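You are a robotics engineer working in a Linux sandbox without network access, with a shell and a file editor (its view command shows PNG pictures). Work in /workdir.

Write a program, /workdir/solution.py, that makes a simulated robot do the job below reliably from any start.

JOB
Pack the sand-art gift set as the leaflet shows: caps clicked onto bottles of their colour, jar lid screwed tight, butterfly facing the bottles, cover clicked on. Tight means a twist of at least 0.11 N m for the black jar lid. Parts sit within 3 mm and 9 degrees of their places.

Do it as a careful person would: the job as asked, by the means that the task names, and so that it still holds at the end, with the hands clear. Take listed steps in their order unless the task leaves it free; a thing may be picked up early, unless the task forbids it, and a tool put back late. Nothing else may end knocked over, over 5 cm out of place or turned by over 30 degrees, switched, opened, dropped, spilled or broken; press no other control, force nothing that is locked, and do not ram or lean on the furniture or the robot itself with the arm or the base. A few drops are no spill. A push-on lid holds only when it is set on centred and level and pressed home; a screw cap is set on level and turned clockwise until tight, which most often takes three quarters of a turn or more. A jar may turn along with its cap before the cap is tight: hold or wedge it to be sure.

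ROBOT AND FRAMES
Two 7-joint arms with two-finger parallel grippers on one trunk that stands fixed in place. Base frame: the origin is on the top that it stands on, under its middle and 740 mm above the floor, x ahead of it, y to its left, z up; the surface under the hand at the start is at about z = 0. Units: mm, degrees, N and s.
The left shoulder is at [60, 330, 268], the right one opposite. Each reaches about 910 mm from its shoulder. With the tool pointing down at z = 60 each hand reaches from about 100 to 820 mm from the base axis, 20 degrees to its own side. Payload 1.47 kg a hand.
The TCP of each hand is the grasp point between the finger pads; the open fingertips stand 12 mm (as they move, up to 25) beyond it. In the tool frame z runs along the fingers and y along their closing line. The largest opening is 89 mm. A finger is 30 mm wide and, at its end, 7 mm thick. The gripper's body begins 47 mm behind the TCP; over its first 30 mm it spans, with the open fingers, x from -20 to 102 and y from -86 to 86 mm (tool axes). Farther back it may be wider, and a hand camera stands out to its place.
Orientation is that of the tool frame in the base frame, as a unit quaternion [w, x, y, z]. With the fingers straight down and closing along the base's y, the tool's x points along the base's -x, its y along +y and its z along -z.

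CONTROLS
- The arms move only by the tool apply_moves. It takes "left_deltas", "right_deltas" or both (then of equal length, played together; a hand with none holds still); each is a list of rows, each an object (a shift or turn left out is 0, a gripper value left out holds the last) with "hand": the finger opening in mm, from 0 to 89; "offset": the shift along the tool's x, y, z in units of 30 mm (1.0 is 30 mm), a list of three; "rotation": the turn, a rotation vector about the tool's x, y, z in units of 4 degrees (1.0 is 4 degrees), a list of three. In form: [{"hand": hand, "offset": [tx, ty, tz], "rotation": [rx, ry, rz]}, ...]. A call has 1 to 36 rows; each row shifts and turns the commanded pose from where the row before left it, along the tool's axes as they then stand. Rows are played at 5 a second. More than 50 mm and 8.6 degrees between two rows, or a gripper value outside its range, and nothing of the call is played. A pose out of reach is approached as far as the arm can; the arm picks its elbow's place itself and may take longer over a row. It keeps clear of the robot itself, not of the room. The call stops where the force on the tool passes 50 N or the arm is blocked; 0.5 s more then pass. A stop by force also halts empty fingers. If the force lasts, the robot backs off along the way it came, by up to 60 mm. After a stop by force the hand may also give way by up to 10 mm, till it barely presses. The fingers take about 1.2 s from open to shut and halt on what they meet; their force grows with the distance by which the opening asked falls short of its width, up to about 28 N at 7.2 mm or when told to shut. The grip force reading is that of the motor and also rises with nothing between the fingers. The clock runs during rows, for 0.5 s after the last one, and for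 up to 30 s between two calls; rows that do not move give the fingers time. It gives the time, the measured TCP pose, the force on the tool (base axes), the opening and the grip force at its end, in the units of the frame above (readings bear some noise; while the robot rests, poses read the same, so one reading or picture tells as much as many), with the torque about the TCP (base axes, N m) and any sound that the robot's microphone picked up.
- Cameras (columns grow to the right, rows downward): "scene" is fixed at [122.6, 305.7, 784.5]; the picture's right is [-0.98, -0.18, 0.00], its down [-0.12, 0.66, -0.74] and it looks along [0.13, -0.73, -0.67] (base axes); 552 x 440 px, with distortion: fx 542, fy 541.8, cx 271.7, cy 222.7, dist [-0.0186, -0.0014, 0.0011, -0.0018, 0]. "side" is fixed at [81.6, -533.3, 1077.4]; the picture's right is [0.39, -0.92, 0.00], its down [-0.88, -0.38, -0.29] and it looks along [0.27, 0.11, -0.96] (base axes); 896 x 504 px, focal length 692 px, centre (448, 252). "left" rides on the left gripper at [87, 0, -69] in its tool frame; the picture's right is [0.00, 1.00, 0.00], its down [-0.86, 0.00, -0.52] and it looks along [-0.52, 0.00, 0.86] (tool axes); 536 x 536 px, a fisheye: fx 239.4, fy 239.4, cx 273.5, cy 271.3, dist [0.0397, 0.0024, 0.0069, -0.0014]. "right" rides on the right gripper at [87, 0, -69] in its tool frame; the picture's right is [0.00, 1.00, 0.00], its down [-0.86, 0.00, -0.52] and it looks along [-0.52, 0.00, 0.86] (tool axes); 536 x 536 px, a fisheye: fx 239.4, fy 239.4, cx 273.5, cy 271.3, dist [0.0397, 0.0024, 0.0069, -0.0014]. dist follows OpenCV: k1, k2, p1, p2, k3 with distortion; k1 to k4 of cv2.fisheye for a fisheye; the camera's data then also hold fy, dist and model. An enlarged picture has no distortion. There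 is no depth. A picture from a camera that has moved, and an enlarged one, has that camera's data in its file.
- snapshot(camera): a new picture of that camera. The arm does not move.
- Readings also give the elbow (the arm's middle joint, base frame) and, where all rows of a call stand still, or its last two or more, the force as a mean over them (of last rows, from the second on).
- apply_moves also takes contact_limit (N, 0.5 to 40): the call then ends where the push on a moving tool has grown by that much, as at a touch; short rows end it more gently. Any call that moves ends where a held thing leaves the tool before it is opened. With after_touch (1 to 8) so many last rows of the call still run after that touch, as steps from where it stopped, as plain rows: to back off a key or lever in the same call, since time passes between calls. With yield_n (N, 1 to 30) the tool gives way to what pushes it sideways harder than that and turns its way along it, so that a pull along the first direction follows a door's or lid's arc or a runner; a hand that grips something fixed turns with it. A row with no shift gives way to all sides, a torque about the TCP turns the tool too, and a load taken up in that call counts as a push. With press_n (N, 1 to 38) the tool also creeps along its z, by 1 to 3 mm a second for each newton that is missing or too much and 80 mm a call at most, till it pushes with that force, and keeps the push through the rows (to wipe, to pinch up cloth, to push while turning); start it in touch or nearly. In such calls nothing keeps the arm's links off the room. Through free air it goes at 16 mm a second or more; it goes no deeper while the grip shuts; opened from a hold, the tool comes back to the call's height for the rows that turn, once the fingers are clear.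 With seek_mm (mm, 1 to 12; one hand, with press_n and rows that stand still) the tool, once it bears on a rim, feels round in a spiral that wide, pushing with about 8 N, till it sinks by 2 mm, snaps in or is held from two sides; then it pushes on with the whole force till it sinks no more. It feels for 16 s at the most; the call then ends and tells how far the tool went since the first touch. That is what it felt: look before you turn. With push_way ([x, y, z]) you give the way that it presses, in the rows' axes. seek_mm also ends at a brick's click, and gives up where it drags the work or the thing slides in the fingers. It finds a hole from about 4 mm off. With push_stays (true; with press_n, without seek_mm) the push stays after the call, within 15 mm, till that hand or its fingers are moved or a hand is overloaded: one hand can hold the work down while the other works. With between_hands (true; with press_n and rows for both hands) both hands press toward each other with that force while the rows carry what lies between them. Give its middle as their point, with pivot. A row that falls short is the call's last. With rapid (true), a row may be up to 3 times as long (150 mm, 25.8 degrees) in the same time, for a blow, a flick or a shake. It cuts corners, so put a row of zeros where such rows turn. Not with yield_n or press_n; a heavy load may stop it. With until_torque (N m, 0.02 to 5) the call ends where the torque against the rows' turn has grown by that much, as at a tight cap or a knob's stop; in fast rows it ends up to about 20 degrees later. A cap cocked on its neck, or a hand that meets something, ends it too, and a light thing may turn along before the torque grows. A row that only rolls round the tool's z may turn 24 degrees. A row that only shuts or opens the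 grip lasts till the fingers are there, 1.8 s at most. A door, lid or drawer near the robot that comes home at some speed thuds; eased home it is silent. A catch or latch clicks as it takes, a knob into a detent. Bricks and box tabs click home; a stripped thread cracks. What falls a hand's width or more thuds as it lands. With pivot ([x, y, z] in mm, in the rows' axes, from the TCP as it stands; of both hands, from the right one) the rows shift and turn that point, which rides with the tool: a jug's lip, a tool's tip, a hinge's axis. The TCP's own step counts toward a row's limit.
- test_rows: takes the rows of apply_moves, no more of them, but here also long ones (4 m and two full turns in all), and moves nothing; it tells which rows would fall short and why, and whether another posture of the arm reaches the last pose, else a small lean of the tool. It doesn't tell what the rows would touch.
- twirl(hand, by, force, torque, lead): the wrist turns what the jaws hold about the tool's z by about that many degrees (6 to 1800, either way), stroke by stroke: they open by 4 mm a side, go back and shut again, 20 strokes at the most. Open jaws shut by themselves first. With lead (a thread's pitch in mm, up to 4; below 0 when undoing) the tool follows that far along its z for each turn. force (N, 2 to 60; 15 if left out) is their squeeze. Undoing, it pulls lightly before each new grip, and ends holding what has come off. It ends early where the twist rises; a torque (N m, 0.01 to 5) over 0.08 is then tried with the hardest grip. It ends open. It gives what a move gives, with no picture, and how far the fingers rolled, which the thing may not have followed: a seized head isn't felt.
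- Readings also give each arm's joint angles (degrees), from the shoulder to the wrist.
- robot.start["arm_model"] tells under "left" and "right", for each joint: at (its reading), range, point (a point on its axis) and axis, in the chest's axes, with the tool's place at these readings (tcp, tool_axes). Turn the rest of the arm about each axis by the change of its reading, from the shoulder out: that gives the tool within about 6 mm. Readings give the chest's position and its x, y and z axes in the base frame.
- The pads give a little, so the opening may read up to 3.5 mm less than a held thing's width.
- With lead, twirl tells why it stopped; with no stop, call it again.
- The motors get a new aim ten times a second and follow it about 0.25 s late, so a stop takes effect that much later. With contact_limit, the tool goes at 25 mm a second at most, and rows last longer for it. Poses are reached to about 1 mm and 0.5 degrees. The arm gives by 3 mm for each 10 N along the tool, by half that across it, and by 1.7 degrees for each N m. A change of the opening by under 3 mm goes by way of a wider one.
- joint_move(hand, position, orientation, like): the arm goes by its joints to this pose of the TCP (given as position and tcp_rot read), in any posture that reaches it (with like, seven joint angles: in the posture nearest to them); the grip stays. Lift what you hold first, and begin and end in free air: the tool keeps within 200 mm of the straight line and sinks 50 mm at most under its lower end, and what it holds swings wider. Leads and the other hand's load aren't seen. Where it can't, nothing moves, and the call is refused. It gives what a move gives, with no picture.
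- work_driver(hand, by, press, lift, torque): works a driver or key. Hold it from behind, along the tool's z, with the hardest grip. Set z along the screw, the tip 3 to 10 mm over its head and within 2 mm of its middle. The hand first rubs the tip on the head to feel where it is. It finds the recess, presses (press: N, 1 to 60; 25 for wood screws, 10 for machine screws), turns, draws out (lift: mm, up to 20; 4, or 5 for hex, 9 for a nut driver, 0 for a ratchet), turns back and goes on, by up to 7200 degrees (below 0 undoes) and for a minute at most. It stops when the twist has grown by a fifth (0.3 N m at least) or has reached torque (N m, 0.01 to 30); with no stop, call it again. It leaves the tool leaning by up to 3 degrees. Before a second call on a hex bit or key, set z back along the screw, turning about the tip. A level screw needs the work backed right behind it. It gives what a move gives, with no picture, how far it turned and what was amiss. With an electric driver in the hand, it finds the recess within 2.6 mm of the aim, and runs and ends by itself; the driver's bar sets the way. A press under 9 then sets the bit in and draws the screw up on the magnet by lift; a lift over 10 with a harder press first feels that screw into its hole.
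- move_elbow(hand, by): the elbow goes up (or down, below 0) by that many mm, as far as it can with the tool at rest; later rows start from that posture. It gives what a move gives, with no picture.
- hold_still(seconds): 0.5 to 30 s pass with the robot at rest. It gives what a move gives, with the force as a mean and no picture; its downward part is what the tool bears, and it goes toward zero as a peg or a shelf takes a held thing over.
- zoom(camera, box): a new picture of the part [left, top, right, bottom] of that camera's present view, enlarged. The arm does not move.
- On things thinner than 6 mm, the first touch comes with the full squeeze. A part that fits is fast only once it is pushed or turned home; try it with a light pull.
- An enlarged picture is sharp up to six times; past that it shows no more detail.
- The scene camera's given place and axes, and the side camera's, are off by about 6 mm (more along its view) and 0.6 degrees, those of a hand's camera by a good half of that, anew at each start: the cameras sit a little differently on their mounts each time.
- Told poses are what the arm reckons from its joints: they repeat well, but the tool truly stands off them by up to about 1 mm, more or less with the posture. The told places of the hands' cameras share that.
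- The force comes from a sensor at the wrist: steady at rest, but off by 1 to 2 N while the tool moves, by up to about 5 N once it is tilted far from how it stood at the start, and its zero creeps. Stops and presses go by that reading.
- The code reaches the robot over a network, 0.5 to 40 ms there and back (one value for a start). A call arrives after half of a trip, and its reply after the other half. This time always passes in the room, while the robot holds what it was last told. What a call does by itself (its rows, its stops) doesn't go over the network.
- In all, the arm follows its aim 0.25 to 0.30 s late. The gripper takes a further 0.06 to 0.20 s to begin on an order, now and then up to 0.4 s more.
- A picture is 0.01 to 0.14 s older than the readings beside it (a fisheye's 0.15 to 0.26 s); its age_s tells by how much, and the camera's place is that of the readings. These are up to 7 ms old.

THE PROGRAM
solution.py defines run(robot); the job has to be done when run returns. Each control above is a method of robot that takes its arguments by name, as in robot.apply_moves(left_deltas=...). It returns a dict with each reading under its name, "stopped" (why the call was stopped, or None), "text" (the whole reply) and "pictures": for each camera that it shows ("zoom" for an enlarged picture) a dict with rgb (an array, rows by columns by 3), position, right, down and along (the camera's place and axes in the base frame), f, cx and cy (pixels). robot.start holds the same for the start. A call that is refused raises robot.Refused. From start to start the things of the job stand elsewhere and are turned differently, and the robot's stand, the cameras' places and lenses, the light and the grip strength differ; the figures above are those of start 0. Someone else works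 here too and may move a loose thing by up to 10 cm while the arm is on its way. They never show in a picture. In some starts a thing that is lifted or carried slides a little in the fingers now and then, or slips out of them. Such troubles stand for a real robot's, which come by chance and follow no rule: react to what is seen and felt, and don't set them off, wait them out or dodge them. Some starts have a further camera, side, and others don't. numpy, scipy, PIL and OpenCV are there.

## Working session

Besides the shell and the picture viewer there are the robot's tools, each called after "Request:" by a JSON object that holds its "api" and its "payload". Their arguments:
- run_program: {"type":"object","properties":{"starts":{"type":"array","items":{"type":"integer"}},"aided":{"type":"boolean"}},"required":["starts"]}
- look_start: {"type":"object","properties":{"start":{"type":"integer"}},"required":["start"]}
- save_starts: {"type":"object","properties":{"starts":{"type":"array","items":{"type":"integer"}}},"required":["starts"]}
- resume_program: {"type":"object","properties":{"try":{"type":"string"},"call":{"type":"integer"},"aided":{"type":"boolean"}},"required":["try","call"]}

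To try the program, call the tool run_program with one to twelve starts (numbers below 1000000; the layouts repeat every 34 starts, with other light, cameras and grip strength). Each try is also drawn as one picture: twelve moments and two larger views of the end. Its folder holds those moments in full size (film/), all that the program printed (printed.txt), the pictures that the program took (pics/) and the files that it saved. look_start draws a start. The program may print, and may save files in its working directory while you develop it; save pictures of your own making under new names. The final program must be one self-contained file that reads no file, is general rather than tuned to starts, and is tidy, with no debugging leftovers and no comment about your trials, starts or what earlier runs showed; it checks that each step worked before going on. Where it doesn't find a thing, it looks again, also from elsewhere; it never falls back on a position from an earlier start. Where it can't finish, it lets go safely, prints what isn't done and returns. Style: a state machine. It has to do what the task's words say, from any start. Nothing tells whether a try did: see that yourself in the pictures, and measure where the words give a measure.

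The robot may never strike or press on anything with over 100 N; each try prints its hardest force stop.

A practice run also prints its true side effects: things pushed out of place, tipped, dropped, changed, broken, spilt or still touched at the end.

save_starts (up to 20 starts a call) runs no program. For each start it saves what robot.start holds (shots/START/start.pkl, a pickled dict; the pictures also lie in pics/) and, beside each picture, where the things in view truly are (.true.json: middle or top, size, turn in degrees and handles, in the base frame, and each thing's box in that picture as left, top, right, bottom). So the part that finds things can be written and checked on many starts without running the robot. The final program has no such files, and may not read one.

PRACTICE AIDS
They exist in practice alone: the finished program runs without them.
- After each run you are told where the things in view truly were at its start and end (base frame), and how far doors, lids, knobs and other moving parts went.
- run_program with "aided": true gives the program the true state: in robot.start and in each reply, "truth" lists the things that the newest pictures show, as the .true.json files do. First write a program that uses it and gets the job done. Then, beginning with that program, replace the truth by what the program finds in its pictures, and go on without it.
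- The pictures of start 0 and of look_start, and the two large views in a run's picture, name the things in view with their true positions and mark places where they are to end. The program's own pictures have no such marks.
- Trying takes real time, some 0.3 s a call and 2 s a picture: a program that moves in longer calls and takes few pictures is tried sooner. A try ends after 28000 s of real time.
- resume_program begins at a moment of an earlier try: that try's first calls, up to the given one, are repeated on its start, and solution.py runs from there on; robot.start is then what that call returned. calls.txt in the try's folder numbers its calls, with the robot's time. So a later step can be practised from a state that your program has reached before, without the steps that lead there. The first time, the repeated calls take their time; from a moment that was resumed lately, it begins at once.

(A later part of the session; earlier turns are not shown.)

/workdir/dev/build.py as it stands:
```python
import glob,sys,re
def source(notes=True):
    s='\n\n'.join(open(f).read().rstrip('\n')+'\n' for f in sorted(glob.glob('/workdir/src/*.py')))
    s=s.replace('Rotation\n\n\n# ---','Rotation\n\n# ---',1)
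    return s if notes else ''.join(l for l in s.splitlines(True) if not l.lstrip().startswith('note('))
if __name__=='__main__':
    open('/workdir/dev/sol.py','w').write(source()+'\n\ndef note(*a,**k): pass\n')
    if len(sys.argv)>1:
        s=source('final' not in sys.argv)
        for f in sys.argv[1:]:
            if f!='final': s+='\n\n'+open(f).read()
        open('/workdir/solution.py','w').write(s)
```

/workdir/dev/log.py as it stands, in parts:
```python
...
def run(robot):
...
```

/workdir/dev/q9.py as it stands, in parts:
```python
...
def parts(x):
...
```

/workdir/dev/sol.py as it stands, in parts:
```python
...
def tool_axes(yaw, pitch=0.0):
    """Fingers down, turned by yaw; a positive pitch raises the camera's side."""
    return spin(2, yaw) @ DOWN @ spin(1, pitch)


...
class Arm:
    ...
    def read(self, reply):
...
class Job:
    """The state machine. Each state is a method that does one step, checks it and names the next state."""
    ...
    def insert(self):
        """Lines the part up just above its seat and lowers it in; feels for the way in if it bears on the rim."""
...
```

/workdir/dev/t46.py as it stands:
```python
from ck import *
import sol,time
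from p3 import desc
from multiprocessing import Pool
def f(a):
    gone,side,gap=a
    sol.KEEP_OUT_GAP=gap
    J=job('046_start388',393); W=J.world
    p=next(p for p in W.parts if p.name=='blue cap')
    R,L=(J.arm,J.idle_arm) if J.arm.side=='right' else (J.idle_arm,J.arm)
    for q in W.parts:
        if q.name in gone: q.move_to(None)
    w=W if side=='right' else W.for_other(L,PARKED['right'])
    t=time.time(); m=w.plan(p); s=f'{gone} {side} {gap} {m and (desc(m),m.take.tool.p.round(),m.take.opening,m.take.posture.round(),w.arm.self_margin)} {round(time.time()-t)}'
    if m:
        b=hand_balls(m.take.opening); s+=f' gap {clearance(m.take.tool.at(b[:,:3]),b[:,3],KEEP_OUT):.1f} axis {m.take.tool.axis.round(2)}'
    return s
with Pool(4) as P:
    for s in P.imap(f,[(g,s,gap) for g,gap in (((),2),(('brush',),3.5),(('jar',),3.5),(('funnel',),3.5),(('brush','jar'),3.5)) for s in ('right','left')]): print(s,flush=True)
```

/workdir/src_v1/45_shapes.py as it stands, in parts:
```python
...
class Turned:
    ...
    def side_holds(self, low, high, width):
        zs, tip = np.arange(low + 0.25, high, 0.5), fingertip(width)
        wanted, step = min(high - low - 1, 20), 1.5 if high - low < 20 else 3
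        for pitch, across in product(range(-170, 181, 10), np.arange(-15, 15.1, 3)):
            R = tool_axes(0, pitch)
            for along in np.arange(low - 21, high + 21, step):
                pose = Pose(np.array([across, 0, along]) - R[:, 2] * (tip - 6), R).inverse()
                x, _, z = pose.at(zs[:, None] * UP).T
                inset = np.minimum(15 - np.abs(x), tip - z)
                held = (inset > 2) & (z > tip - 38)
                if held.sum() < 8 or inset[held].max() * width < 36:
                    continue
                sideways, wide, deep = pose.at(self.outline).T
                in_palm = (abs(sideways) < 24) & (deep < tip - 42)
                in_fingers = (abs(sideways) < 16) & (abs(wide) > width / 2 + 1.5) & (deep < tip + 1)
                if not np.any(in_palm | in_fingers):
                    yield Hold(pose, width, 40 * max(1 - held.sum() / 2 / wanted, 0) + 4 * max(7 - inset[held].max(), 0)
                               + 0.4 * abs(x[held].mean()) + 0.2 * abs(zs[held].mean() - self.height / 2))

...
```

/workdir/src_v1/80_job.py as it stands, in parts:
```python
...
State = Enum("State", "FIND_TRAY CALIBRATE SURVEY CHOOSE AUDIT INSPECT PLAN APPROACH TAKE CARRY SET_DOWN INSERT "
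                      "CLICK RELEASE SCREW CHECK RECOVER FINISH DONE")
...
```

```bash
cd /workdir; python3 - <<'E'
p='src/45_shapes.py'; s=open(p).read()
s=s.replace('''        for pitch, across in product(range(-170, 181, 10), np.arange(-15, 15.1, 3)):
            R = tool_axes(0, pitch)
            for along in np.arange(low - 21, high + 21, step):''','''        coarse = 0.5 if width < 10 else 1
        for pitch, across in product(np.arange(-170, 181, 10 * coarse), np.arange(-15, 15.1, 3 * coarse)):
            R = tool_axes(0, pitch)
            for along in np.arange(low - 21, high + 21, step * coarse):''',1)
open(p,'w').write(s)
E
python3 dev/build.py; cd dev; sed -i "s/for g,gap in (.*) for s in/for g,gap in (((),3.5),(('brush',),3.5)) for s in/; s/Pool(4)/Pool(2)/" t46.py; timeout 500 python3 t46.py
```

```text
() right 3.5 ('c673 h145 w6 p15 t15/15 r469/6', array([ 147., -268.,   42.]), 16.5, array([ 107.,  -19.,  -60.,  160.,  161.,  -46., -154.]), 2.0) 13 gap 4.0 axis [-0.2  -0.16 -0.97]
() left 3.5 ('c296 h150 w6 p15 t15/15 r59/37', array([ 148., -267.,   42.]), 16.5, array([ 59.,  33.,  21., 103.,   3.,  40., 114.]), 2.0) 11 gap 5.5 axis [-0.2  -0.16 -0.97]
('brush',) right 3.5 ('c663 h145 w6 p15 t15/15 r469/6', array([ 147., -268.,   42.]), 16.5, array([ 107.,  -19.,  -60.,  160.,  161.,  -46., -154.]), 2.0) 7 gap 4.0 axis [-0.2  -0.16 -0.97]
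('brush',) left 3.5 ('c290 h150 w6 p15 t15/15 r59/37', array([ 148., -267.,   42.]), 16.5, array([ 59.,  33.,  21., 103.,   3.,  40., 114.]), 2.0) 6 gap 5.5 axis [-0.2  -0.16 -0.97]
```

```bash
cd /workdir; cat dev/log.py | head -80; cat > dev/probe_cap2.py <<'E'
def PROBE(job):
    cap=next(p for p in job.parts if p.name=='blue cap'); job.parts.remove(cap); job.parts.insert(0,cap)
    choose=job.choose
    job.choose=lambda: State.FINISH if cap.staged or job.troubles>=4 else choose()
    job.run()
E
```

```text
import pickle, time, traceback
np.set_printoptions(precision=2,suppress=True,linewidth=200)
SHOTS=[]; LOG=open('log.txt','w'); SPY=None; T0=time.process_time()
def key(n):
    w=n.split(); return w[0]+' '+w[-1] if w[-1] in('bottle','cap') else 'card' if 'card' in n else w[-1]
class Spy:
    def __init__(s,robot): s.robot=robot; s.truth={}; s.n=0; s.pics=0; s.state=''; s.note(robot.start)
    def note(s,r):
        for t in r.get('truth') or []: s.truth[key(t['name'])]=dict(t,at=s.n)
        if 'right_position' in r: s.last=r
    def __getattr__(s,n):
        a=getattr(s.robot,n)
        if n in('start','Refused'): return a
        def f(**k):
            s.n+=1
            try: r=a(**k)
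            except s.robot.Refused as e: s.n-=REFUSED_UNCOUNTED; log(f'    !! {n} refused: {e}'); raise
            s.note(r)
            if r.get('heard'): log(f'    !! heard {r["heard"]} in {n}')
            if r.get('stopped') and 'changed by as much' not in r['stopped']: log(f'    !! {n} stopped: {r["stopped"][:260]}')
            if n in('zoom','snapshot'):
                c=k['camera']; s.pics+=1; pic=dict(list(r['pictures'].values())[0]); pic['rgb']=cv2.imencode('.png',pic['rgb'])[1]
                SHOTS.append(dict(tag=s.state,n=s.n,pic=pic,p=s.last[c+'_position'],width=s.last[c+'_gripper_width'],truth=r.get('truth')))
            return r
        return f
def log(s): LOG.write(s+'\n'); LOG.flush()
def fmt(v):
    if isinstance(v,(float,np.floating)): return f'{v:.2f}'
    if isinstance(v,Move): return f"c{v.cost:.0f} h{v.hold.cost:.0f} w{v.hold.width:.0f} p{angle_between(v.hold.pose.axis,-UP):.0f} t{angle_between(v.take.tool.axis,-UP):.0f}/{angle_between(v.put.tool.axis,-UP):.0f} r{v.take.cost:.0f}/{v.put.cost:.0f} lift{v.take.lift:.0f}/{v.put.lift:.0f} open{v.take.opening:.0f} {'seat' if v.seats else 'stage%.0f'%v.put.part.tilt+str((v.put.part.p-JOB.world.room.tray.p).round())}"
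    return str(v)
def versus(part,pose):
    t=SPY.truth.get(part.name)
    if not t: return ''
    c=pose.at(part.shape.middle if part.shape is not COVER else (0,0,51.5))
    return f" err{(c-t['centre']).round(1)} tilt {pose.tilt:.0f}/{t['tilt']}"+('' if SPY.n-t['at']<2 else ' (old)')
def note(tag,part,pose,**k):
    if tag=='state':
        checkpoint(); SPY.state=k['state']+' '+(part.name if part else ''); log(f"[{SPY.n} p{SPY.pics} t{SPY.last['time_s']:.0f} cpu{time.process_time()-T0:.0f}] {SPY.state}"); return
    if tag=='survey':
        for p in k['parts']:
            if not p.packed: log(f'    {p.name} '+(f'{(p.middle-JOB.world.room.tray.p).round()}'+versus(p,p.pose) if p.pose else 'NOT FOUND'))
        return
    s=f'  {tag}'+(f' {part.name}' if part and not SPY.state.endswith(part.name) else '')
    if pose: s+=versus(part,pose) or f' {pose.p.round(1)} tilt {pose.tilt:.0f}' if part else f' {pose.p} {turn_of(pose.R)}'
    log(s+' '+' '.join(f'{a}={fmt(v)}' for a,v in k.items()))
_print=print
def print(*a): _print(*a); log('>>> '+' '.join(map(str,a)))
import io
REFUSED_UNCOUNTED=1; RESUME=None; PROBE=None; CK={}
SINGLES='BOTTLE CAP JAR LID FUNNEL TUBE BRUSH CARD COVER'.split()
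class Out(pickle.Pickler):
    def persistent_id(s,o):
        if o is SPY: return 'SPY'
        if isinstance(o,View): return 'view'
        if isinstance(o,State): return 'state '+o.name
        if isinstance(o,type) and globals().get(o.__name__) is o and o.__module__==Job.__module__: return o.__name__
        if isinstance(o,(Turned,Slab)): return next(n for n in SINGLES if globals()[n] is o)
class In(pickle.Unpickler):
    def persistent_load(s,n): return s.view if n=='view' else State[n[6:]] if n.startswith('state ') else globals()[n]
def checkpoint():
    b=io.BytesIO(); Out(b).dump(JOB); CK[SPY.n]=b.getvalue()
def restored(run,n):
    import glob
    D=pickle.load(open(glob.glob(f'/workdir/runs/{run}*')[0]+'/saved.pkl','rb')); u=In(io.BytesIO(D['ck'][n])); u.view=D['lens']=View(*D['lens']); SPY.n=n
    global LENS; LENS=None
    return u.load()
def run(robot):
    global SPY,JOB
    SPY=Spy(robot); JOB=restored(*RESUME) if RESUME else Job(SPY)
    lens=JOB.arm.first_view; cam=camera_on(lens.tool,np.zeros(6)).R
    lens=(dict(rgb=lens.rgb.astype(np.uint8),right=cam[:,0],down=cam[:,1],along=cam[:,2],f=lens.focal[0],fy=lens.focal[1],cx=lens.centre[0],cy=lens.centre[1],dist=lens.bend,model='fisheye'),lens.tool.p,89,np.zeros(6))
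    try: PROBE(JOB) if PROBE else JOB.run()
    except Exception: log(traceback.format_exc()); raise
    finally:
        w=JOB.world
        pickle.dump(dict(shots=SHOTS,ck=CK,lens=lens,e=JOB.arm.mount_error,tray=(w.room.tray.p,w.room.tray.R),white=JOB.scout.white,poses={p.name:(p.pose.p,p.pose.R,p.packed) for p in JOB.parts if p.pose}),open('saved.pkl','wb'))
```

```bash
cd /workdir; python3 dev/build.py dev/log.py dev/probe_cap2.py
```

```text
(no output)
```

Request:
{"api": "run_program", "payload": {"starts": [490,524,558,592], "aided": true}}

```text
start 490: the program crashed; ended at 0 s after 0 calls; force stops 0; side effects: none; picture: runs/049_start490/film.png
truly, at the start (base frame, mm): red sand bottle middle [358.0, -390.0, 39.0], turned 83.0 degrees; yellow sand bottle middle [398.0, -449.0, 39.0], turned 12.0 degrees; green sand bottle middle [124.0, -516.0, 27.0], turned 108.0 degrees; blue sand bottle middle [124.0, -460.0, 14.0], turned -93.0 degrees; pink sand bottle middle [263.0, -376.0, 39.0], turned 175.0 degrees; glitter jar middle [213.0, -310.0, 33.0], turned 136.0 degrees; orange funnel middle [148.0, -133.0, 22.0], turned -137.0 degrees; stick tube middle [263.0, 104.0, 46.0], turned -9.0 degrees; teal brush middle [221.0, -225.0, 47.0], turned -90.0 degrees; butterfly card pack middle [221.0, 45.0, 51.0], turned -90.0 degrees; red nozzle cap middle [399.0, -385.0, 25.0], turned 7.0 degrees; yellow nozzle cap middle [205.0, -117.0, 25.0], turned 96.0 degrees; green nozzle cap middle [247.0, -177.0, 25.0], turned 38.0 degrees; blue nozzle cap middle [140.0, -274.0, 13.0], turned -70.0 degrees; pink nozzle cap middle [398.0, -524.0, 25.0], turned 8.0 degrees; black jar lid middle [281.0, -500.0, 18.0], turned -90.0 degrees
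truly, at the end (base frame, mm): red sand bottle middle [358.0, -390.0, 39.0], turned 83.0 degrees; yellow sand bottle middle [398.0, -449.0, 39.0], turned 12.0 degrees; green sand bottle middle [124.0, -516.0, 27.0], turned 108.0 degrees; blue sand bottle middle [124.0, -460.0, 14.0], turned -93.0 degrees; pink sand bottle middle [263.0, -376.0, 39.0], turned 175.0 degrees; glitter jar middle [213.0, -310.0, 33.0], turned 136.0 degrees; orange funnel middle [148.0, -133.0, 22.0], turned -137.0 degrees; stick tube middle [263.0, 104.0, 46.0], turned -9.0 degrees; teal brush middle [221.0, -225.0, 47.0], turned -90.0 degrees; butterfly card pack middle [221.0, 45.0, 51.0], turned -90.0 degrees; red nozzle cap middle [399.0, -385.0, 25.0], turned 7.0 degrees; yellow nozzle cap middle [205.0, -117.0, 25.0], turned 96.0 degrees; green nozzle cap middle [247.0, -177.0, 25.0], turned 38.0 degrees; blue nozzle cap middle [140.0, -274.0, 13.0], turned -70.0 degrees; pink nozzle cap middle [398.0, -524.0, 25.0], turned 8.0 degrees; black jar lid middle [281.0, -500.0, 18.0], turned -90.0 degrees
Traceback (most recent call last):
  File "solution.py", line 2249, in run
    try: PROBE(JOB) if PROBE else JOB.run()
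         ~~~~~^^^^^
  File "solution.py", line 2260, in PROBE
    job.run()
    ~~~~~~~^^
  File "solution.py", line 1849, in run
    note("state", self.part, None, state=self.state.name)
    ~~~~^^^^^^^^^^^^^^^^^^^^^^^^^^^^^^^^^^^^^^^^^^^^^^^^^
  File "solution.py", line 2215, in note
    checkpoint(); SPY.state=k['state']+' '+(part.name if part else ''); log(f"[{SPY.n} p{SPY.pics} t{SPY.last['time_s']:.0f} cpu{time.process_time()-T0:.0f}] {SPY.state}"); return
    ~~~~~~~~~~^^
  File "solution.py", line 2238, in checkpoint
    b=io.BytesIO(); Out(b).dump(JOB); CK[SPY.n]=b.getvalue()
                    ~~~~~~~~~~~^^^^^
AttributeError: Can't get local object 'PROBE.<locals>.<lambda>'

During handling of the above exception, another exception occurred:

Traceback (most recent call last):
  File "solution.py", line 2253, in run
    pickle.dump(dict(shots=SHOTS,ck=CK,lens=lens,e=JOB.arm.mount_error,tray=(w.room.tray.p,w.room.tray.R),white=JOB.scout.white,poses={p.name:(p.pose.p,p.pose.R,p.packed) for p in JOB.parts if p.pose}),open('saved.pkl','wb'))
                                                                             ^^^^^^
AttributeError: 'NoneType' object has no attribute 'room'

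start 524: the program crashed; ended at 0 s after 0 calls; force stops 0; side effects: none; picture: runs/049_start524/film.png
truly, at the start (base frame, mm): red sand bottle middle [358.0, -390.0, 39.0], turned 83.0 degrees; yellow sand bottle middle [398.0, -449.0, 39.0], turned 12.0 degrees; green sand bottle middle [124.0, -516.0, 27.0], turned 108.0 degrees; blue sand bottle middle [124.0, -460.0, 14.0], turned -93.0 degrees; pink sand bottle middle [263.0, -376.0, 39.0], turned 175.0 degrees; glitter jar middle [213.0, -310.0, 33.0], turned 136.0 degrees; orange funnel middle [148.0, -133.0, 22.0], turned -137.0 degrees; stick tube middle [263.0, 104.0, 46.0], turned -9.0 degrees; teal brush middle [221.0, -225.0, 47.0], turned -90.0 degrees; butterfly card pack middle [221.0, 45.0, 51.0], turned -90.0 degrees; red nozzle cap middle [399.0, -385.0, 25.0], turned 7.0 degrees; yellow nozzle cap middle [205.0, -117.0, 25.0], turned 96.0 degrees; green nozzle cap middle [247.0, -177.0, 25.0], turned 38.0 degrees; blue nozzle cap middle [140.0, -274.0, 13.0], turned -70.0 degrees; pink nozzle cap middle [398.0, -524.0, 25.0], turned 8.0 degrees; black jar lid middle [281.0, -500.0, 18.0], turned -90.0 degrees
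truly, at the end (base frame, mm): red sand bottle middle [358.0, -390.0, 39.0], turned 83.0 degrees; yellow sand bottle middle [398.0, -449.0, 39.0], turned 12.0 degrees; green sand bottle middle [124.0, -516.0, 27.0], turned 108.0 degrees; blue sand bottle middle [124.0, -460.0, 14.0], turned -93.0 degrees; pink sand bottle middle [263.0, -376.0, 39.0], turned 175.0 degrees; glitter jar middle [213.0, -310.0, 33.0], turned 136.0 degrees; orange funnel middle [148.0, -133.0, 22.0], turned -137.0 degrees; stick tube middle [263.0, 104.0, 46.0], turned -9.0 degrees; teal brush middle [221.0, -225.0, 47.0], turned -90.0 degrees; butterfly card pack middle [221.0, 45.0, 51.0], turned -90.0 degrees; red nozzle cap middle [399.0, -385.0, 25.0], turned 7.0 degrees; yellow nozzle cap middle [205.0, -117.0, 25.0], turned 96.0 degrees; green nozzle cap middle [247.0, -177.0, 25.0], turned 38.0 degrees; blue nozzle cap middle [140.0, -274.0, 13.0], turned -70.0 degrees; pink nozzle cap middle [398.0, -524.0, 25.0], turned 8.0 degrees; black jar lid middle [281.0, -500.0, 18.0], turned -90.0 degrees
Traceback (most recent call last):
  File "solution.py", line 2249, in run
    try: PROBE(JOB) if PROBE else JOB.run()
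         ~~~~~^^^^^
  File "solution.py", line 2260, in PROBE
    job.run()
    ~~~~~~~^^
  File "solution.py", line 1849, in run
    note("state", self.part, None, state=self.state.name)
    ~~~~^^^^^^^^^^^^^^^^^^^^^^^^^^^^^^^^^^^^^^^^^^^^^^^^^
  File "solution.py", line 2215, in note
    checkpoint(); SPY.state=k['state']+' '+(part.name if part else ''); log(f"[{SPY.n} p{SPY.pics} t{SPY.last['time_s']:.0f} cpu{time.process_time()-T0:.0f}] {SPY.state}"); return
    ~~~~~~~~~~^^
  File "solution.py", line 2238, in checkpoint
    b=io.BytesIO(); Out(b).dump(JOB); CK[SPY.n]=b.getvalue()
                    ~~~~~~~~~~~^^^^^
AttributeError: Can't get local object 'PROBE.<locals>.<lambda>'

During handling of the above exception, another exception occurred:

Traceback (most recent call last):
  File "solution.py", line 2253, in run
    pickle.dump(dict(shots=SHOTS,ck=CK,lens=lens,e=JOB.arm.mount_error,tray=(w.room.tray.p,w.room.tray.R),white=JOB.scout.white,poses={p.name:(p.pose.p,p.pose.R,p.packed) for p in JOB.parts if p.pose}),open('saved.pkl','wb'))
                                                                             ^^^^^^
AttributeError: 'NoneType' object has no attribute 'room'

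start 558: the program crashed; ended at 0 s after 0 calls; force stops 0; side effects: none; picture: runs/049_start558/film.png
truly, at the start (base frame, mm): red sand bottle middle [358.0, -390.0, 39.0], turned 83.0 degrees; yellow sand bottle middle [398.0, -449.0, 39.0], turned 12.0 degrees; green sand bottle middle [124.0, -516.0, 27.0], turned 108.0 degrees; blue sand bottle middle [124.0, -460.0, 14.0], turned -93.0 degrees; pink sand bottle middle [263.0, -376.0, 39.0], turned 175.0 degrees; glitter jar middle [213.0, -310.0, 33.0], turned 136.0 degrees; orange funnel middle [148.0, -133.0, 22.0], turned -137.0 degrees; stick tube middle [263.0, 104.0, 46.0], turned -9.0 degrees; teal brush middle [221.0, -225.0, 47.0], turned -90.0 degrees; butterfly card pack middle [221.0, 45.0, 51.0], turned -90.0 degrees; red nozzle cap middle [399.0, -385.0, 25.0], turned 7.0 degrees; yellow nozzle cap middle [205.0, -117.0, 25.0], turned 96.0 degrees; green nozzle cap middle [247.0, -177.0, 25.0], turned 38.0 degrees; blue nozzle cap middle [140.0, -274.0, 13.0], turned -70.0 degrees; pink nozzle cap middle [398.0, -524.0, 25.0], turned 8.0 degrees; black jar lid middle [281.0, -500.0, 18.0], turned -90.0 degrees
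truly, at the end (base frame, mm): red sand bottle middle [358.0, -390.0, 39.0], turned 83.0 degrees; yellow sand bottle middle [398.0, -449.0, 39.0], turned 12.0 degrees; green sand bottle middle [124.0, -516.0, 27.0], turned 108.0 degrees; blue sand bottle middle [124.0, -460.0, 14.0], turned -93.0 degrees; pink sand bottle middle [263.0, -376.0, 39.0], turned 175.0 degrees; glitter jar middle [213.0, -310.0, 33.0], turned 136.0 degrees; orange funnel middle [148.0, -133.0, 22.0], turned -137.0 degrees; stick tube middle [263.0, 104.0, 46.0], turned -9.0 degrees; teal brush middle [221.0, -225.0, 47.0], turned -90.0 degrees; butterfly card pack middle [221.0, 45.0, 51.0], turned -90.0 degrees; red nozzle cap middle [399.0, -385.0, 25.0], turned 7.0 degrees; yellow nozzle cap middle [205.0, -117.0, 25.0], turned 96.0 degrees; green nozzle cap middle [247.0, -177.0, 25.0], turned 38.0 degrees; blue nozzle cap middle [140.0, -274.0, 13.0], turned -70.0 degrees; pink nozzle cap middle [398.0, -524.0, 25.0], turned 8.0 degrees; black jar lid middle [281.0, -500.0, 18.0], turned -90.0 degrees
Traceback (most recent call last):
  File "solution.py", line 2249, in run
    try: PROBE(JOB) if PROBE else JOB.run()
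         ~~~~~^^^^^
  File "solution.py", line 2260, in PROBE
    job.run()
    ~~~~~~~^^
  File "solution.py", line 1849, in run
    note("state", self.part, None, state=self.state.name)
    ~~~~^^^^^^^^^^^^^^^^^^^^^^^^^^^^^^^^^^^^^^^^^^^^^^^^^
  File "solution.py", line 2215, in note
    checkpoint(); SPY.state=k['state']+' '+(part.name if part else ''); log(f"[{SPY.n} p{SPY.pics} t{SPY.last['time_s']:.0f} cpu{time.process_time()-T0:.0f}] {SPY.state}"); return
    ~~~~~~~~~~^^
  File "solution.py", line 2238, in checkpoint
    b=io.BytesIO(); Out(b).dump(JOB); CK[SPY.n]=b.getvalue()
                    ~~~~~~~~~~~^^^^^
AttributeError: Can't get local object 'PROBE.<locals>.<lambda>'

During handling of the above exception, another exception occurred:

Traceback (most recent call last):
  File "solution.py", line 2253, in run
    pickle.dump(dict(shots=SHOTS,ck=CK,lens=lens,e=JOB.arm.mount_error,tray=(w.room.tray.p,w.room.tray.R),white=JOB.scout.white,poses={p.name:(p.pose.p,p.pose.R,p.packed) for p in JOB.parts if p.pose}),open('saved.pkl','wb'))
                                                                             ^^^^^^
AttributeError: 'NoneType' object has no attribute 'room'

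start 592: the program crashed; ended at 0 s after 0 calls; force stops 0; side effects: none; picture: runs/049_start592/film.png
truly, at the start (base frame, mm): red sand bottle middle [358.0, -390.0, 39.0], turned 83.0 degrees; yellow sand bottle middle [398.0, -449.0, 39.0], turned 12.0 degrees; green sand bottle middle [124.0, -516.0, 27.0], turned 108.0 degrees; blue sand bottle middle [124.0, -460.0, 14.0], turned -94.0 degrees; pink sand bottle middle [263.0, -376.0, 39.0], turned 175.0 degrees; glitter jar middle [213.0, -310.0, 33.0], turned 136.0 degrees; orange funnel middle [148.0, -133.0, 22.0], turned -137.0 degrees; stick tube middle [263.0, 104.0, 46.0], turned -9.0 degrees; teal brush middle [221.0, -225.0, 47.0], turned -90.0 degrees; butterfly card pack middle [221.0, 45.0, 51.0], turned -90.0 degrees; red nozzle cap middle [399.0, -385.0, 25.0], turned 7.0 degrees; yellow nozzle cap middle [205.0, -117.0, 25.0], turned 96.0 degrees; green nozzle cap middle [247.0, -177.0, 25.0], turned 38.0 degrees; blue nozzle cap middle [140.0, -274.0, 13.0], turned -70.0 degrees; pink nozzle cap middle [398.0, -524.0, 25.0], turned 8.0 degrees; black jar lid middle [281.0, -500.0, 18.0], turned -90.0 degrees
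truly, at the end (base frame, mm): red sand bottle middle [358.0, -390.0, 39.0], turned 83.0 degrees; yellow sand bottle middle [398.0, -449.0, 39.0], turned 12.0 degrees; green sand bottle middle [124.0, -516.0, 27.0], turned 108.0 degrees; blue sand bottle middle [124.0, -460.0, 14.0], turned -94.0 degrees; pink sand bottle middle [263.0, -376.0, 39.0], turned 175.0 degrees; glitter jar middle [213.0, -310.0, 33.0], turned 136.0 degrees; orange funnel middle [148.0, -133.0, 22.0], turned -137.0 degrees; stick tube middle [263.0, 104.0, 46.0], turned -9.0 degrees; teal brush middle [221.0, -225.0, 47.0], turned -90.0 degrees; butterfly card pack middle [221.0, 45.0, 51.0], turned -90.0 degrees; red nozzle cap middle [399.0, -385.0, 25.0], turned 7.0 degrees; yellow nozzle cap middle [205.0, -117.0, 25.0], turned 96.0 degrees; green nozzle cap middle [247.0, -177.0, 25.0], turned 38.0 degrees; blue nozzle cap middle [140.0, -274.0, 13.0], turned -70.0 degrees; pink nozzle cap middle [398.0, -524.0, 25.0], turned 8.0 degrees; black jar lid middle [281.0, -500.0, 18.0], turned -90.0 degrees
Traceback (most recent call last):
  File "solution.py", line 2249, in run
    try: PROBE(JOB) if PROBE else JOB.run()
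         ~~~~~^^^^^
  File "solution.py", line 2260, in PROBE
    job.run()
    ~~~~~~~^^
  File "solution.py", line 1849, in run
    note("state", self.part, None, state=self.state.name)
    ~~~~^^^^^^^^^^^^^^^^^^^^^^^^^^^^^^^^^^^^^^^^^^^^^^^^^
  File "solution.py", line 2215, in note
    checkpoint(); SPY.state=k['state']+' '+(part.name if part else ''); log(f"[{SPY.n} p{SPY.pics} t{SPY.last['time_s']:.0f} cpu{time.process_time()-T0:.0f}] {SPY.state}"); return
    ~~~~~~~~~~^^
  File "solution.py", line 2238, in checkpoint
    b=io.BytesIO(); Out(b).dump(JOB); CK[SPY.n]=b.getvalue()
                    ~~~~~~~~~~~^^^^^
AttributeError: Can't get local object 'PROBE.<locals>.<lambda>'

During handling of the above exception, another exception occurred:

Traceback (most recent call last):
  File "solution.py", line 2253, in run
    pickle.dump(dict(shots=SHOTS,ck=CK,lens=lens,e=JOB.arm.mount_error,tray=(w.room.tray.p,w.room.tray.R),white=JOB.scout.white,poses={p.name:(p.pose.p,p.pose.R,p.packed) for p in JOB.parts if p.pose}),open('saved.pkl','wb'))
                                                                             ^^^^^^
AttributeError: 'NoneType' object has no attribute 'room'
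```

```bash
cd /workdir; cat > dev/probe_cap2.py <<'E'
def PROBE(job):
    cap=next(p for p in job.parts if p.name=='blue cap'); job.parts.remove(cap); job.parts.insert(0,cap)
    choose=Job.choose
    Job.choose=lambda s: State.FINISH if cap.staged or job.troubles>=3 else choose(s)
    job.run()
E
python3 dev/build.py dev/log.py dev/probe_cap2.py
```

```text
(no output)
```

Request:
{"api": "run_program", "payload": {"starts": [490,524,558], "aided": true}}

```text
start 490: the program ran to its end; ended at 261 s after 144 calls; force stops 0; side effects: none; picture: runs/050_start490/film.png
truly, at the start (base frame, mm): red sand bottle middle [358.0, -390.0, 39.0], turned 83.0 degrees; yellow sand bottle middle [398.0, -449.0, 39.0], turned 12.0 degrees; green sand bottle middle [124.0, -516.0, 27.0], turned 108.0 degrees; blue sand bottle middle [124.0, -460.0, 14.0], turned -93.0 degrees; pink sand bottle middle [263.0, -376.0, 39.0], turned 175.0 degrees; glitter jar middle [213.0, -310.0, 33.0], turned 136.0 degrees; orange funnel middle [148.0, -133.0, 22.0], turned -137.0 degrees; stick tube middle [263.0, 104.0, 46.0], turned -9.0 degrees; teal brush middle [221.0, -225.0, 47.0], turned -90.0 degrees; butterfly card pack middle [221.0, 45.0, 51.0], turned -90.0 degrees; red nozzle cap middle [399.0, -385.0, 25.0], turned 7.0 degrees; yellow nozzle cap middle [205.0, -117.0, 25.0], turned 96.0 degrees; green nozzle cap middle [247.0, -177.0, 25.0], turned 38.0 degrees; blue nozzle cap middle [140.0, -274.0, 13.0], turned -70.0 degrees; pink nozzle cap middle [398.0, -524.0, 25.0], turned 8.0 degrees; black jar lid middle [281.0, -500.0, 18.0], turned -90.0 degrees
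truly, at the end (base frame, mm): red sand bottle middle [358.0, -390.0, 39.0], turned 83.0 degrees; yellow sand bottle middle [398.0, -449.0, 39.0], turned 12.0 degrees; green sand bottle middle [124.0, -516.0, 27.0], turned 108.0 degrees; blue sand bottle middle [124.0, -460.0, 14.0], turned -93.0 degrees; pink sand bottle middle [263.0, -376.0, 39.0], turned 175.0 degrees; glitter jar middle [213.0, -310.0, 33.0], turned 136.0 degrees; orange funnel middle [148.0, -133.0, 22.0], turned -137.0 degrees; stick tube middle [263.0, 104.0, 46.0], turned -9.0 degrees; teal brush middle [221.0, -225.0, 47.0], turned -90.0 degrees; butterfly card pack middle [221.0, 45.0, 51.0], turned -90.0 degrees; red nozzle cap middle [399.0, -385.0, 25.0], turned 7.0 degrees; yellow nozzle cap middle [205.0, -117.0, 25.0], turned 96.0 degrees; green nozzle cap middle [247.0, -177.0, 25.0], turned 38.0 degrees; blue nozzle cap middle [82.0, 134.0, 13.0], turned -146.0 degrees; pink nozzle cap middle [398.0, -524.0, 25.0], turned 8.0 degrees; black jar lid middle [281.0, -500.0, 18.0], turned -90.0 degrees
Not done: blue cap, red bottle, yellow bottle, green bottle, blue bottle, pink bottle, red cap, yellow cap, green cap, pink cap, jar, lid, funnel, tube, brush, card, cover

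start 524: the program ran to its end; ended at 257 s after 142 calls; force stops 0; side effects: none; picture: runs/050_start524/film.png
truly, at the start (base frame, mm): red sand bottle middle [358.0, -390.0, 39.0], turned 83.0 degrees; yellow sand bottle middle [398.0, -449.0, 39.0], turned 12.0 degrees; green sand bottle middle [124.0, -516.0, 27.0], turned 108.0 degrees; blue sand bottle middle [124.0, -460.0, 14.0], turned -93.0 degrees; pink sand bottle middle [263.0, -376.0, 39.0], turned 175.0 degrees; glitter jar middle [213.0, -310.0, 33.0], turned 136.0 degrees; orange funnel middle [148.0, -133.0, 22.0], turned -137.0 degrees; stick tube middle [263.0, 104.0, 46.0], turned -9.0 degrees; teal brush middle [221.0, -225.0, 47.0], turned -90.0 degrees; butterfly card pack middle [221.0, 45.0, 51.0], turned -90.0 degrees; red nozzle cap middle [399.0, -385.0, 25.0], turned 7.0 degrees; yellow nozzle cap middle [205.0, -117.0, 25.0], turned 96.0 degrees; green nozzle cap middle [247.0, -177.0, 25.0], turned 38.0 degrees; blue nozzle cap middle [140.0, -274.0, 13.0], turned -70.0 degrees; pink nozzle cap middle [398.0, -524.0, 25.0], turned 8.0 degrees; black jar lid middle [281.0, -500.0, 18.0], turned -90.0 degrees
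truly, at the end (base frame, mm): red sand bottle middle [358.0, -390.0, 39.0], turned 83.0 degrees; yellow sand bottle middle [398.0, -449.0, 39.0], turned 12.0 degrees; green sand bottle middle [124.0, -516.0, 27.0], turned 108.0 degrees; blue sand bottle middle [124.0, -460.0, 14.0], turned -93.0 degrees; pink sand bottle middle [263.0, -376.0, 39.0], turned 175.0 degrees; glitter jar middle [213.0, -310.0, 33.0], turned 136.0 degrees; orange funnel middle [148.0, -133.0, 22.0], turned -137.0 degrees; stick tube middle [263.0, 104.0, 46.0], turned -9.0 degrees; teal brush middle [221.0, -225.0, 47.0], turned -90.0 degrees; butterfly card pack middle [221.0, 45.0, 51.0], turned -90.0 degrees; red nozzle cap middle [399.0, -385.0, 25.0], turned 7.0 degrees; yellow nozzle cap middle [205.0, -117.0, 25.0], turned 96.0 degrees; green nozzle cap middle [247.0, -177.0, 25.0], turned 38.0 degrees; blue nozzle cap middle [80.0, 131.0, 13.0], turned -151.0 degrees; pink nozzle cap middle [398.0, -524.0, 25.0], turned 8.0 degrees; black jar lid middle [281.0, -500.0, 18.0], turned -90.0 degrees
Not done: blue cap, red bottle, yellow bottle, green bottle, blue bottle, pink bottle, red cap, yellow cap, green cap, pink cap, jar, lid, funnel, tube, brush, card, cover

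start 558: the program ran to its end; ended at 403 s after 227 calls; force stops 0; side effects: none; picture: runs/050_start558/film.png
truly, at the start (base frame, mm): red sand bottle middle [358.0, -390.0, 39.0], turned 83.0 degrees; yellow sand bottle middle [398.0, -449.0, 39.0], turned 12.0 degrees; green sand bottle middle [124.0, -516.0, 27.0], turned 108.0 degrees; blue sand bottle middle [124.0, -460.0, 14.0], turned -93.0 degrees; pink sand bottle middle [263.0, -376.0, 39.0], turned 175.0 degrees; glitter jar middle [213.0, -310.0, 33.0], turned 136.0 degrees; orange funnel middle [148.0, -133.0, 22.0], turned -137.0 degrees; stick tube middle [263.0, 104.0, 46.0], turned -9.0 degrees; teal brush middle [221.0, -225.0, 47.0], turned -90.0 degrees; butterfly card pack middle [221.0, 45.0, 51.0], turned -90.0 degrees; red nozzle cap middle [399.0, -385.0, 25.0], turned 7.0 degrees; yellow nozzle cap middle [205.0, -117.0, 25.0], turned 96.0 degrees; green nozzle cap middle [247.0, -177.0, 25.0], turned 38.0 degrees; blue nozzle cap middle [140.0, -274.0, 13.0], turned -70.0 degrees; pink nozzle cap middle [398.0, -524.0, 25.0], turned 8.0 degrees; black jar lid middle [281.0, -500.0, 18.0], turned -90.0 degrees
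truly, at the end (base frame, mm): red sand bottle middle [358.0, -390.0, 39.0], turned 83.0 degrees; yellow sand bottle middle [398.0, -449.0, 39.0], turned 12.0 degrees; green sand bottle middle [124.0, -516.0, 27.0], turned 108.0 degrees; blue sand bottle middle [124.0, -460.0, 14.0], turned -93.0 degrees; pink sand bottle middle [263.0, -376.0, 39.0], turned 175.0 degrees; glitter jar middle [220.0, -370.0, 33.0], turned 122.0 degrees; orange funnel middle [148.0, -133.0, 22.0], turned -137.0 degrees; stick tube middle [263.0, 104.0, 46.0], turned -9.0 degrees; teal brush middle [221.0, -225.0, 47.0], turned -90.0 degrees; butterfly card pack middle [221.0, 45.0, 51.0], turned -90.0 degrees; red nozzle cap middle [399.0, -385.0, 25.0], turned 7.0 degrees; yellow nozzle cap middle [205.0, -117.0, 25.0], turned 96.0 degrees; green nozzle cap middle [247.0, -177.0, 25.0], turned 38.0 degrees; blue nozzle cap middle [230.0, -288.0, 25.0], turned 5.0 degrees; black jar lid middle [281.0, -500.0, 18.0], turned -90.0 degrees; clear cover middle [371.0, 33.0, 64.0], turned -90.0 degrees
APPROACH, blue cap: the jar is no longer there
Not done: blue cap, red bottle, yellow bottle, green bottle, blue bottle, pink bottle, red cap, yellow cap, green cap, pink cap, jar, lid, funnel, tube, brush, card, cover
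```

```bash
cd /workdir; cp dev/final_v1.py solution.py; for s in 490 558; do grep -v "^    [a-z]* *[a-z]* \[" runs/050_start$s/log.txt | cut -c1-210; done; grep -c refused runs/050_start524/log.txt
```

```text
[0 p0 t0 cpu0] FIND_TRAY 
  tray [ 364. -216.    0.] [0. 0. 0.] score=0.90
[0 p0 t0 cpu0] CHANGE_HANDS 
[2 p0 t5 cpu0] CALIBRATE 
  calibrated [ 366.73 -212.09    0.1 ] [0.   0.   0.03] share=0.59 error=[ 0.55  2.46 -1.01 -0.17  0.12 -0.07]
[27 p8 t32 cpu1] SURVEY 
[50 p15 t58 cpu22] CHOOSE 
[50 p15 t58 cpu22] INSPECT blue cap
  inspect err[-0.   1.1 -0. ] tilt 0/0 edges=0.89 paint=0.91
  settled err[-0.   1.  -0.3] tilt 0/0 
[58 p17 t90 cpu24] PLAN blue cap
  plan move=c660 h145 w6 p15 t15/15 r469/6 lift40/40 open16 stage0[ -60. -210.   12.] doubtful=None
  fetch move=c273 h150 w6 p15 t15/15 r59/18 lift40/110 open16 stage0[-285.  345.    0.]
[58 p17 t90 cpu49] CHANGE_HANDS blue cap
[61 p17 t120 cpu49] CALIBRATE blue cap
  calibrated [ 365.38 -213.13   -0.52] [0.   0.   0.13] share=0.81 error=[ 1.95 -1.25  0.04 -0.05 -0.12 -0.11]
[87 p25 t150 cpu50] PLAN blue cap
  plan move=c273 h150 w6 p15 t15/15 r59/18 lift40/110 open16 stage0[-285.  345.    0.] doubtful=card
  inspect card err[-0.9 -0.1 -1.1] tilt 0/0 edges=0.83 paint=0.98
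  settled card err[-0.5 -0.2 -0.7] tilt 0/0 
  plan move=c273 h150 w6 p15 t15/15 r59/18 lift40/110 open16 stage0[-285.  345.    0.] doubtful=None
[93 p27 t167 cpu66] APPROACH blue cap
  refit err[ 0.7  0.9 -0.3] tilt 0/0 edges=0.97 paint=0.89 shift=[ 0.72 -0.1  -0.02]
  gone shares={'blue bottle': 0.93, 'pink bottle': 0.94, 'yellow cap': 0.0, 'green cap': 0.76, 'jar': 0.78, 'funnel': 0.63, 'brush': 0.55}
[99 p29 t181 cpu67] TAKE blue cap
  grasp err[ 1.7 -0.1 -0.3] tilt 0/0 width=5.50 wanted=6.50 force=[-0.2  0.   0.1]
[106 p29 t190 cpu67] CARRY blue cap
  in hand err[ 0.5 -0.9  1.1] tilt 0/1 unmoved=0.92 share=0.96 paint=0.52 x=[-0.06 -0.22 -1.34 -0.1   3.05 -0.02]
[112 p30 t197 cpu67] SET_DOWN blue cap
[115 p30 t206 cpu67] RELEASE blue cap
[117 p30 t209 cpu67] CHANGE_HANDS blue cap
[120 p30 t215 cpu67] CALIBRATE blue cap
[121 p30 t216 cpu67] SURVEY blue cap
[142 p37 t238 cpu88] CHOOSE blue cap
[142 p37 t238 cpu88] FINISH blue cap
>>> Not done: blue cap, red bottle, yellow bottle, green bottle, blue bottle, pink bottle, red cap, yellow cap, green cap, pink cap, jar, lid, funnel, tube, brush, card, cover
[0 p0 t0 cpu0] FIND_TRAY 
  tray [ 364. -212.    0.] [0. 0. 0.] score=0.91
[0 p0 t0 cpu0] CHANGE_HANDS 
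[3 p0 t7 cpu0] CALIBRATE 
  calibrated [ 365.66 -212.7    -0.11] [0.   0.   0.12] share=0.90 error=[-0.71 -0.26 -4.72  0.28 -0.09  0.08]
[28 p8 t34 cpu1] SURVEY 
[51 p15 t61 cpu22] CHOOSE 
[51 p15 t61 cpu22] INSPECT blue cap
  inspect err[-0.1 -0.  -0. ] tilt 0/0 edges=0.96 paint=0.89
  settled err[-0.2 -0.  -0.4] tilt 0/0 
[59 p17 t91 cpu24] PLAN blue cap
  plan move=c678 h145 w6 p15 t15/15 r469/6 lift40/40 open16 stage0[ -60. -210.   12.] doubtful=brush
  inspect brush err[-0.2 -0.2  0.4] tilt 0/0 edges=0.88 paint=0.83
  settled brush err[-0.2 -0.2  0.2] tilt 0/0 
  plan move=c669 h150 w6 p15 t15/15 r471/6 lift40/40 open16 stage0[ -60. -210.   12.] doubtful=None
  fetch move=c284 h150 w6 p15 t15/15 r70/22 lift40/120 open16 stage0[-286.  344.    0.]
[65 p19 t114 cpu56] CHANGE_HANDS blue cap
[68 p19 t133 cpu56] CALIBRATE blue cap
  calibrated [ 366.26 -212.81   -0.09] [0.   0.   0.02] share=0.79 error=[ 0.13  1.3  -0.66 -0.11 -0.04  0.07]
[94 p27 t161 cpu57] PLAN blue cap
  plan move=c284 h150 w6 p15 t15/15 r70/22 lift40/120 open16 stage0[-286.  344.    0.] doubtful=card
  inspect card err[ 0.1  0.2 -0.6] tilt 0/0 edges=0.65 paint=0.98
  settled card err[ 0.3  0.2 -0.5] tilt 0/0 
  plan move=c284 h150 w6 p15 t15/15 r70/22 lift40/120 open16 stage0[-286.  344.    0.] doubtful=None
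[100 p29 t175 cpu72] APPROACH blue cap
  refit err[ 0.5  0.1 -0.4] tilt 0/0 edges=0.97 paint=0.91 shift=[ 0.68  0.12 -0.01]
  gone shares={'blue bottle': 0.94, 'pink bottle': 0.93, 'yellow cap': 0.0, 'green cap': 0.73, 'jar': -0.79, 'funnel': 0.6, 'brush': 0.53}
>>> APPROACH, blue cap: the jar is no longer there
[106 p31 t188 cpu73] RECOVER blue cap
[107 p31 t189 cpu73] CHANGE_HANDS blue cap
[111 p31 t198 cpu73] CALIBRATE blue cap
[112 p31 t198 cpu73] SURVEY blue cap
[133 p38 t219 cpu94] CHOOSE blue cap
[133 p38 t219 cpu94] INSPECT blue cap
  inspect err[0.2 0.  0.1] tilt 0/0 edges=0.97 paint=0.92
  settled err[ 0.2 -0.1 -0.3] tilt 0/0 
[140 p40 t247 cpu96] PLAN blue cap
  plan move=c666 h145 w6 p15 t15/15 r472/6 lift40/40 open16 stage0[ -60. -210.   12.] doubtful=brush
  inspect brush err[-0.  -0.1  0.3] tilt 0/0 edges=0.91 paint=0.77
  settled brush err[-0.  -0.1  0.2] tilt 0/0 
  plan move=c666 h145 w6 p15 t15/15 r472/6 lift40/40 open16 stage0[ -60. -210.   12.] doubtful=None
  fetch move=c344 h150 w6 p15 t15/15 r119/29 lift40/40 open16 stage0[-135.  -75.   12.]
[147 p42 t264 cpu121] CHANGE_HANDS blue cap
[149 p42 t283 cpu121] CALIBRATE blue cap
  calibrated [ 366.23 -212.75   -0.18] [0.   0.   0.01] share=0.79 error=[-0.05  1.41 -0.67 -0.09 -0.    0.09]
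[174 p50 t309 cpu122] PLAN blue cap
  plan move=c344 h150 w6 p15 t15/15 r119/29 lift40/40 open16 stage0[-135.  -75.   12.] doubtful=None
[174 p50 t309 cpu129] APPROACH blue cap
  refit err[-0.2 -0.  -0.3] tilt 0/0 edges=0.96 paint=0.90 shift=[-0.37  0.06 -0.  ]
  gone shares={'blue bottle': 0.94, 'pink bottle': 0.93, 'yellow cap': 0.0, 'green cap': 0.74, 'jar': 0.81, 'funnel': 0.68, 'brush': 0.63}
[179 p52 t322 cpu129] TAKE blue cap
  grasp err[-0.2 -0.  -0.3] tilt 0/1 width=5.60 wanted=6.50 force=[ 0.1 -0.2  0.3]
[186 p52 t331 cpu129] CARRY blue cap
  in hand err[ 0.1 -0.   0.4] tilt 0/0 unmoved=0.90 share=0.90 paint=0.70 x=[-0.03  0.04 -0.81  0.01  0.18  0.  ]
[192 p53 t341 cpu130] SET_DOWN blue cap
[195 p53 t347 cpu130] RELEASE blue cap
[197 p53 t350 cpu130] CHANGE_HANDS blue cap
[200 p53 t355 cpu130] CALIBRATE blue cap
[201 p53 t356 cpu130] SURVEY blue cap
[225 p60 t385 cpu147] CHOOSE blue cap
[225 p60 t385 cpu147] FINISH blue cap
>>> Not done: blue cap, red bottle, yellow bottle, green bottle, blue bottle, pink bottle, red cap, yellow cap, green cap, pink cap, jar, lid, funnel, tube, brush, card, cover
0
```

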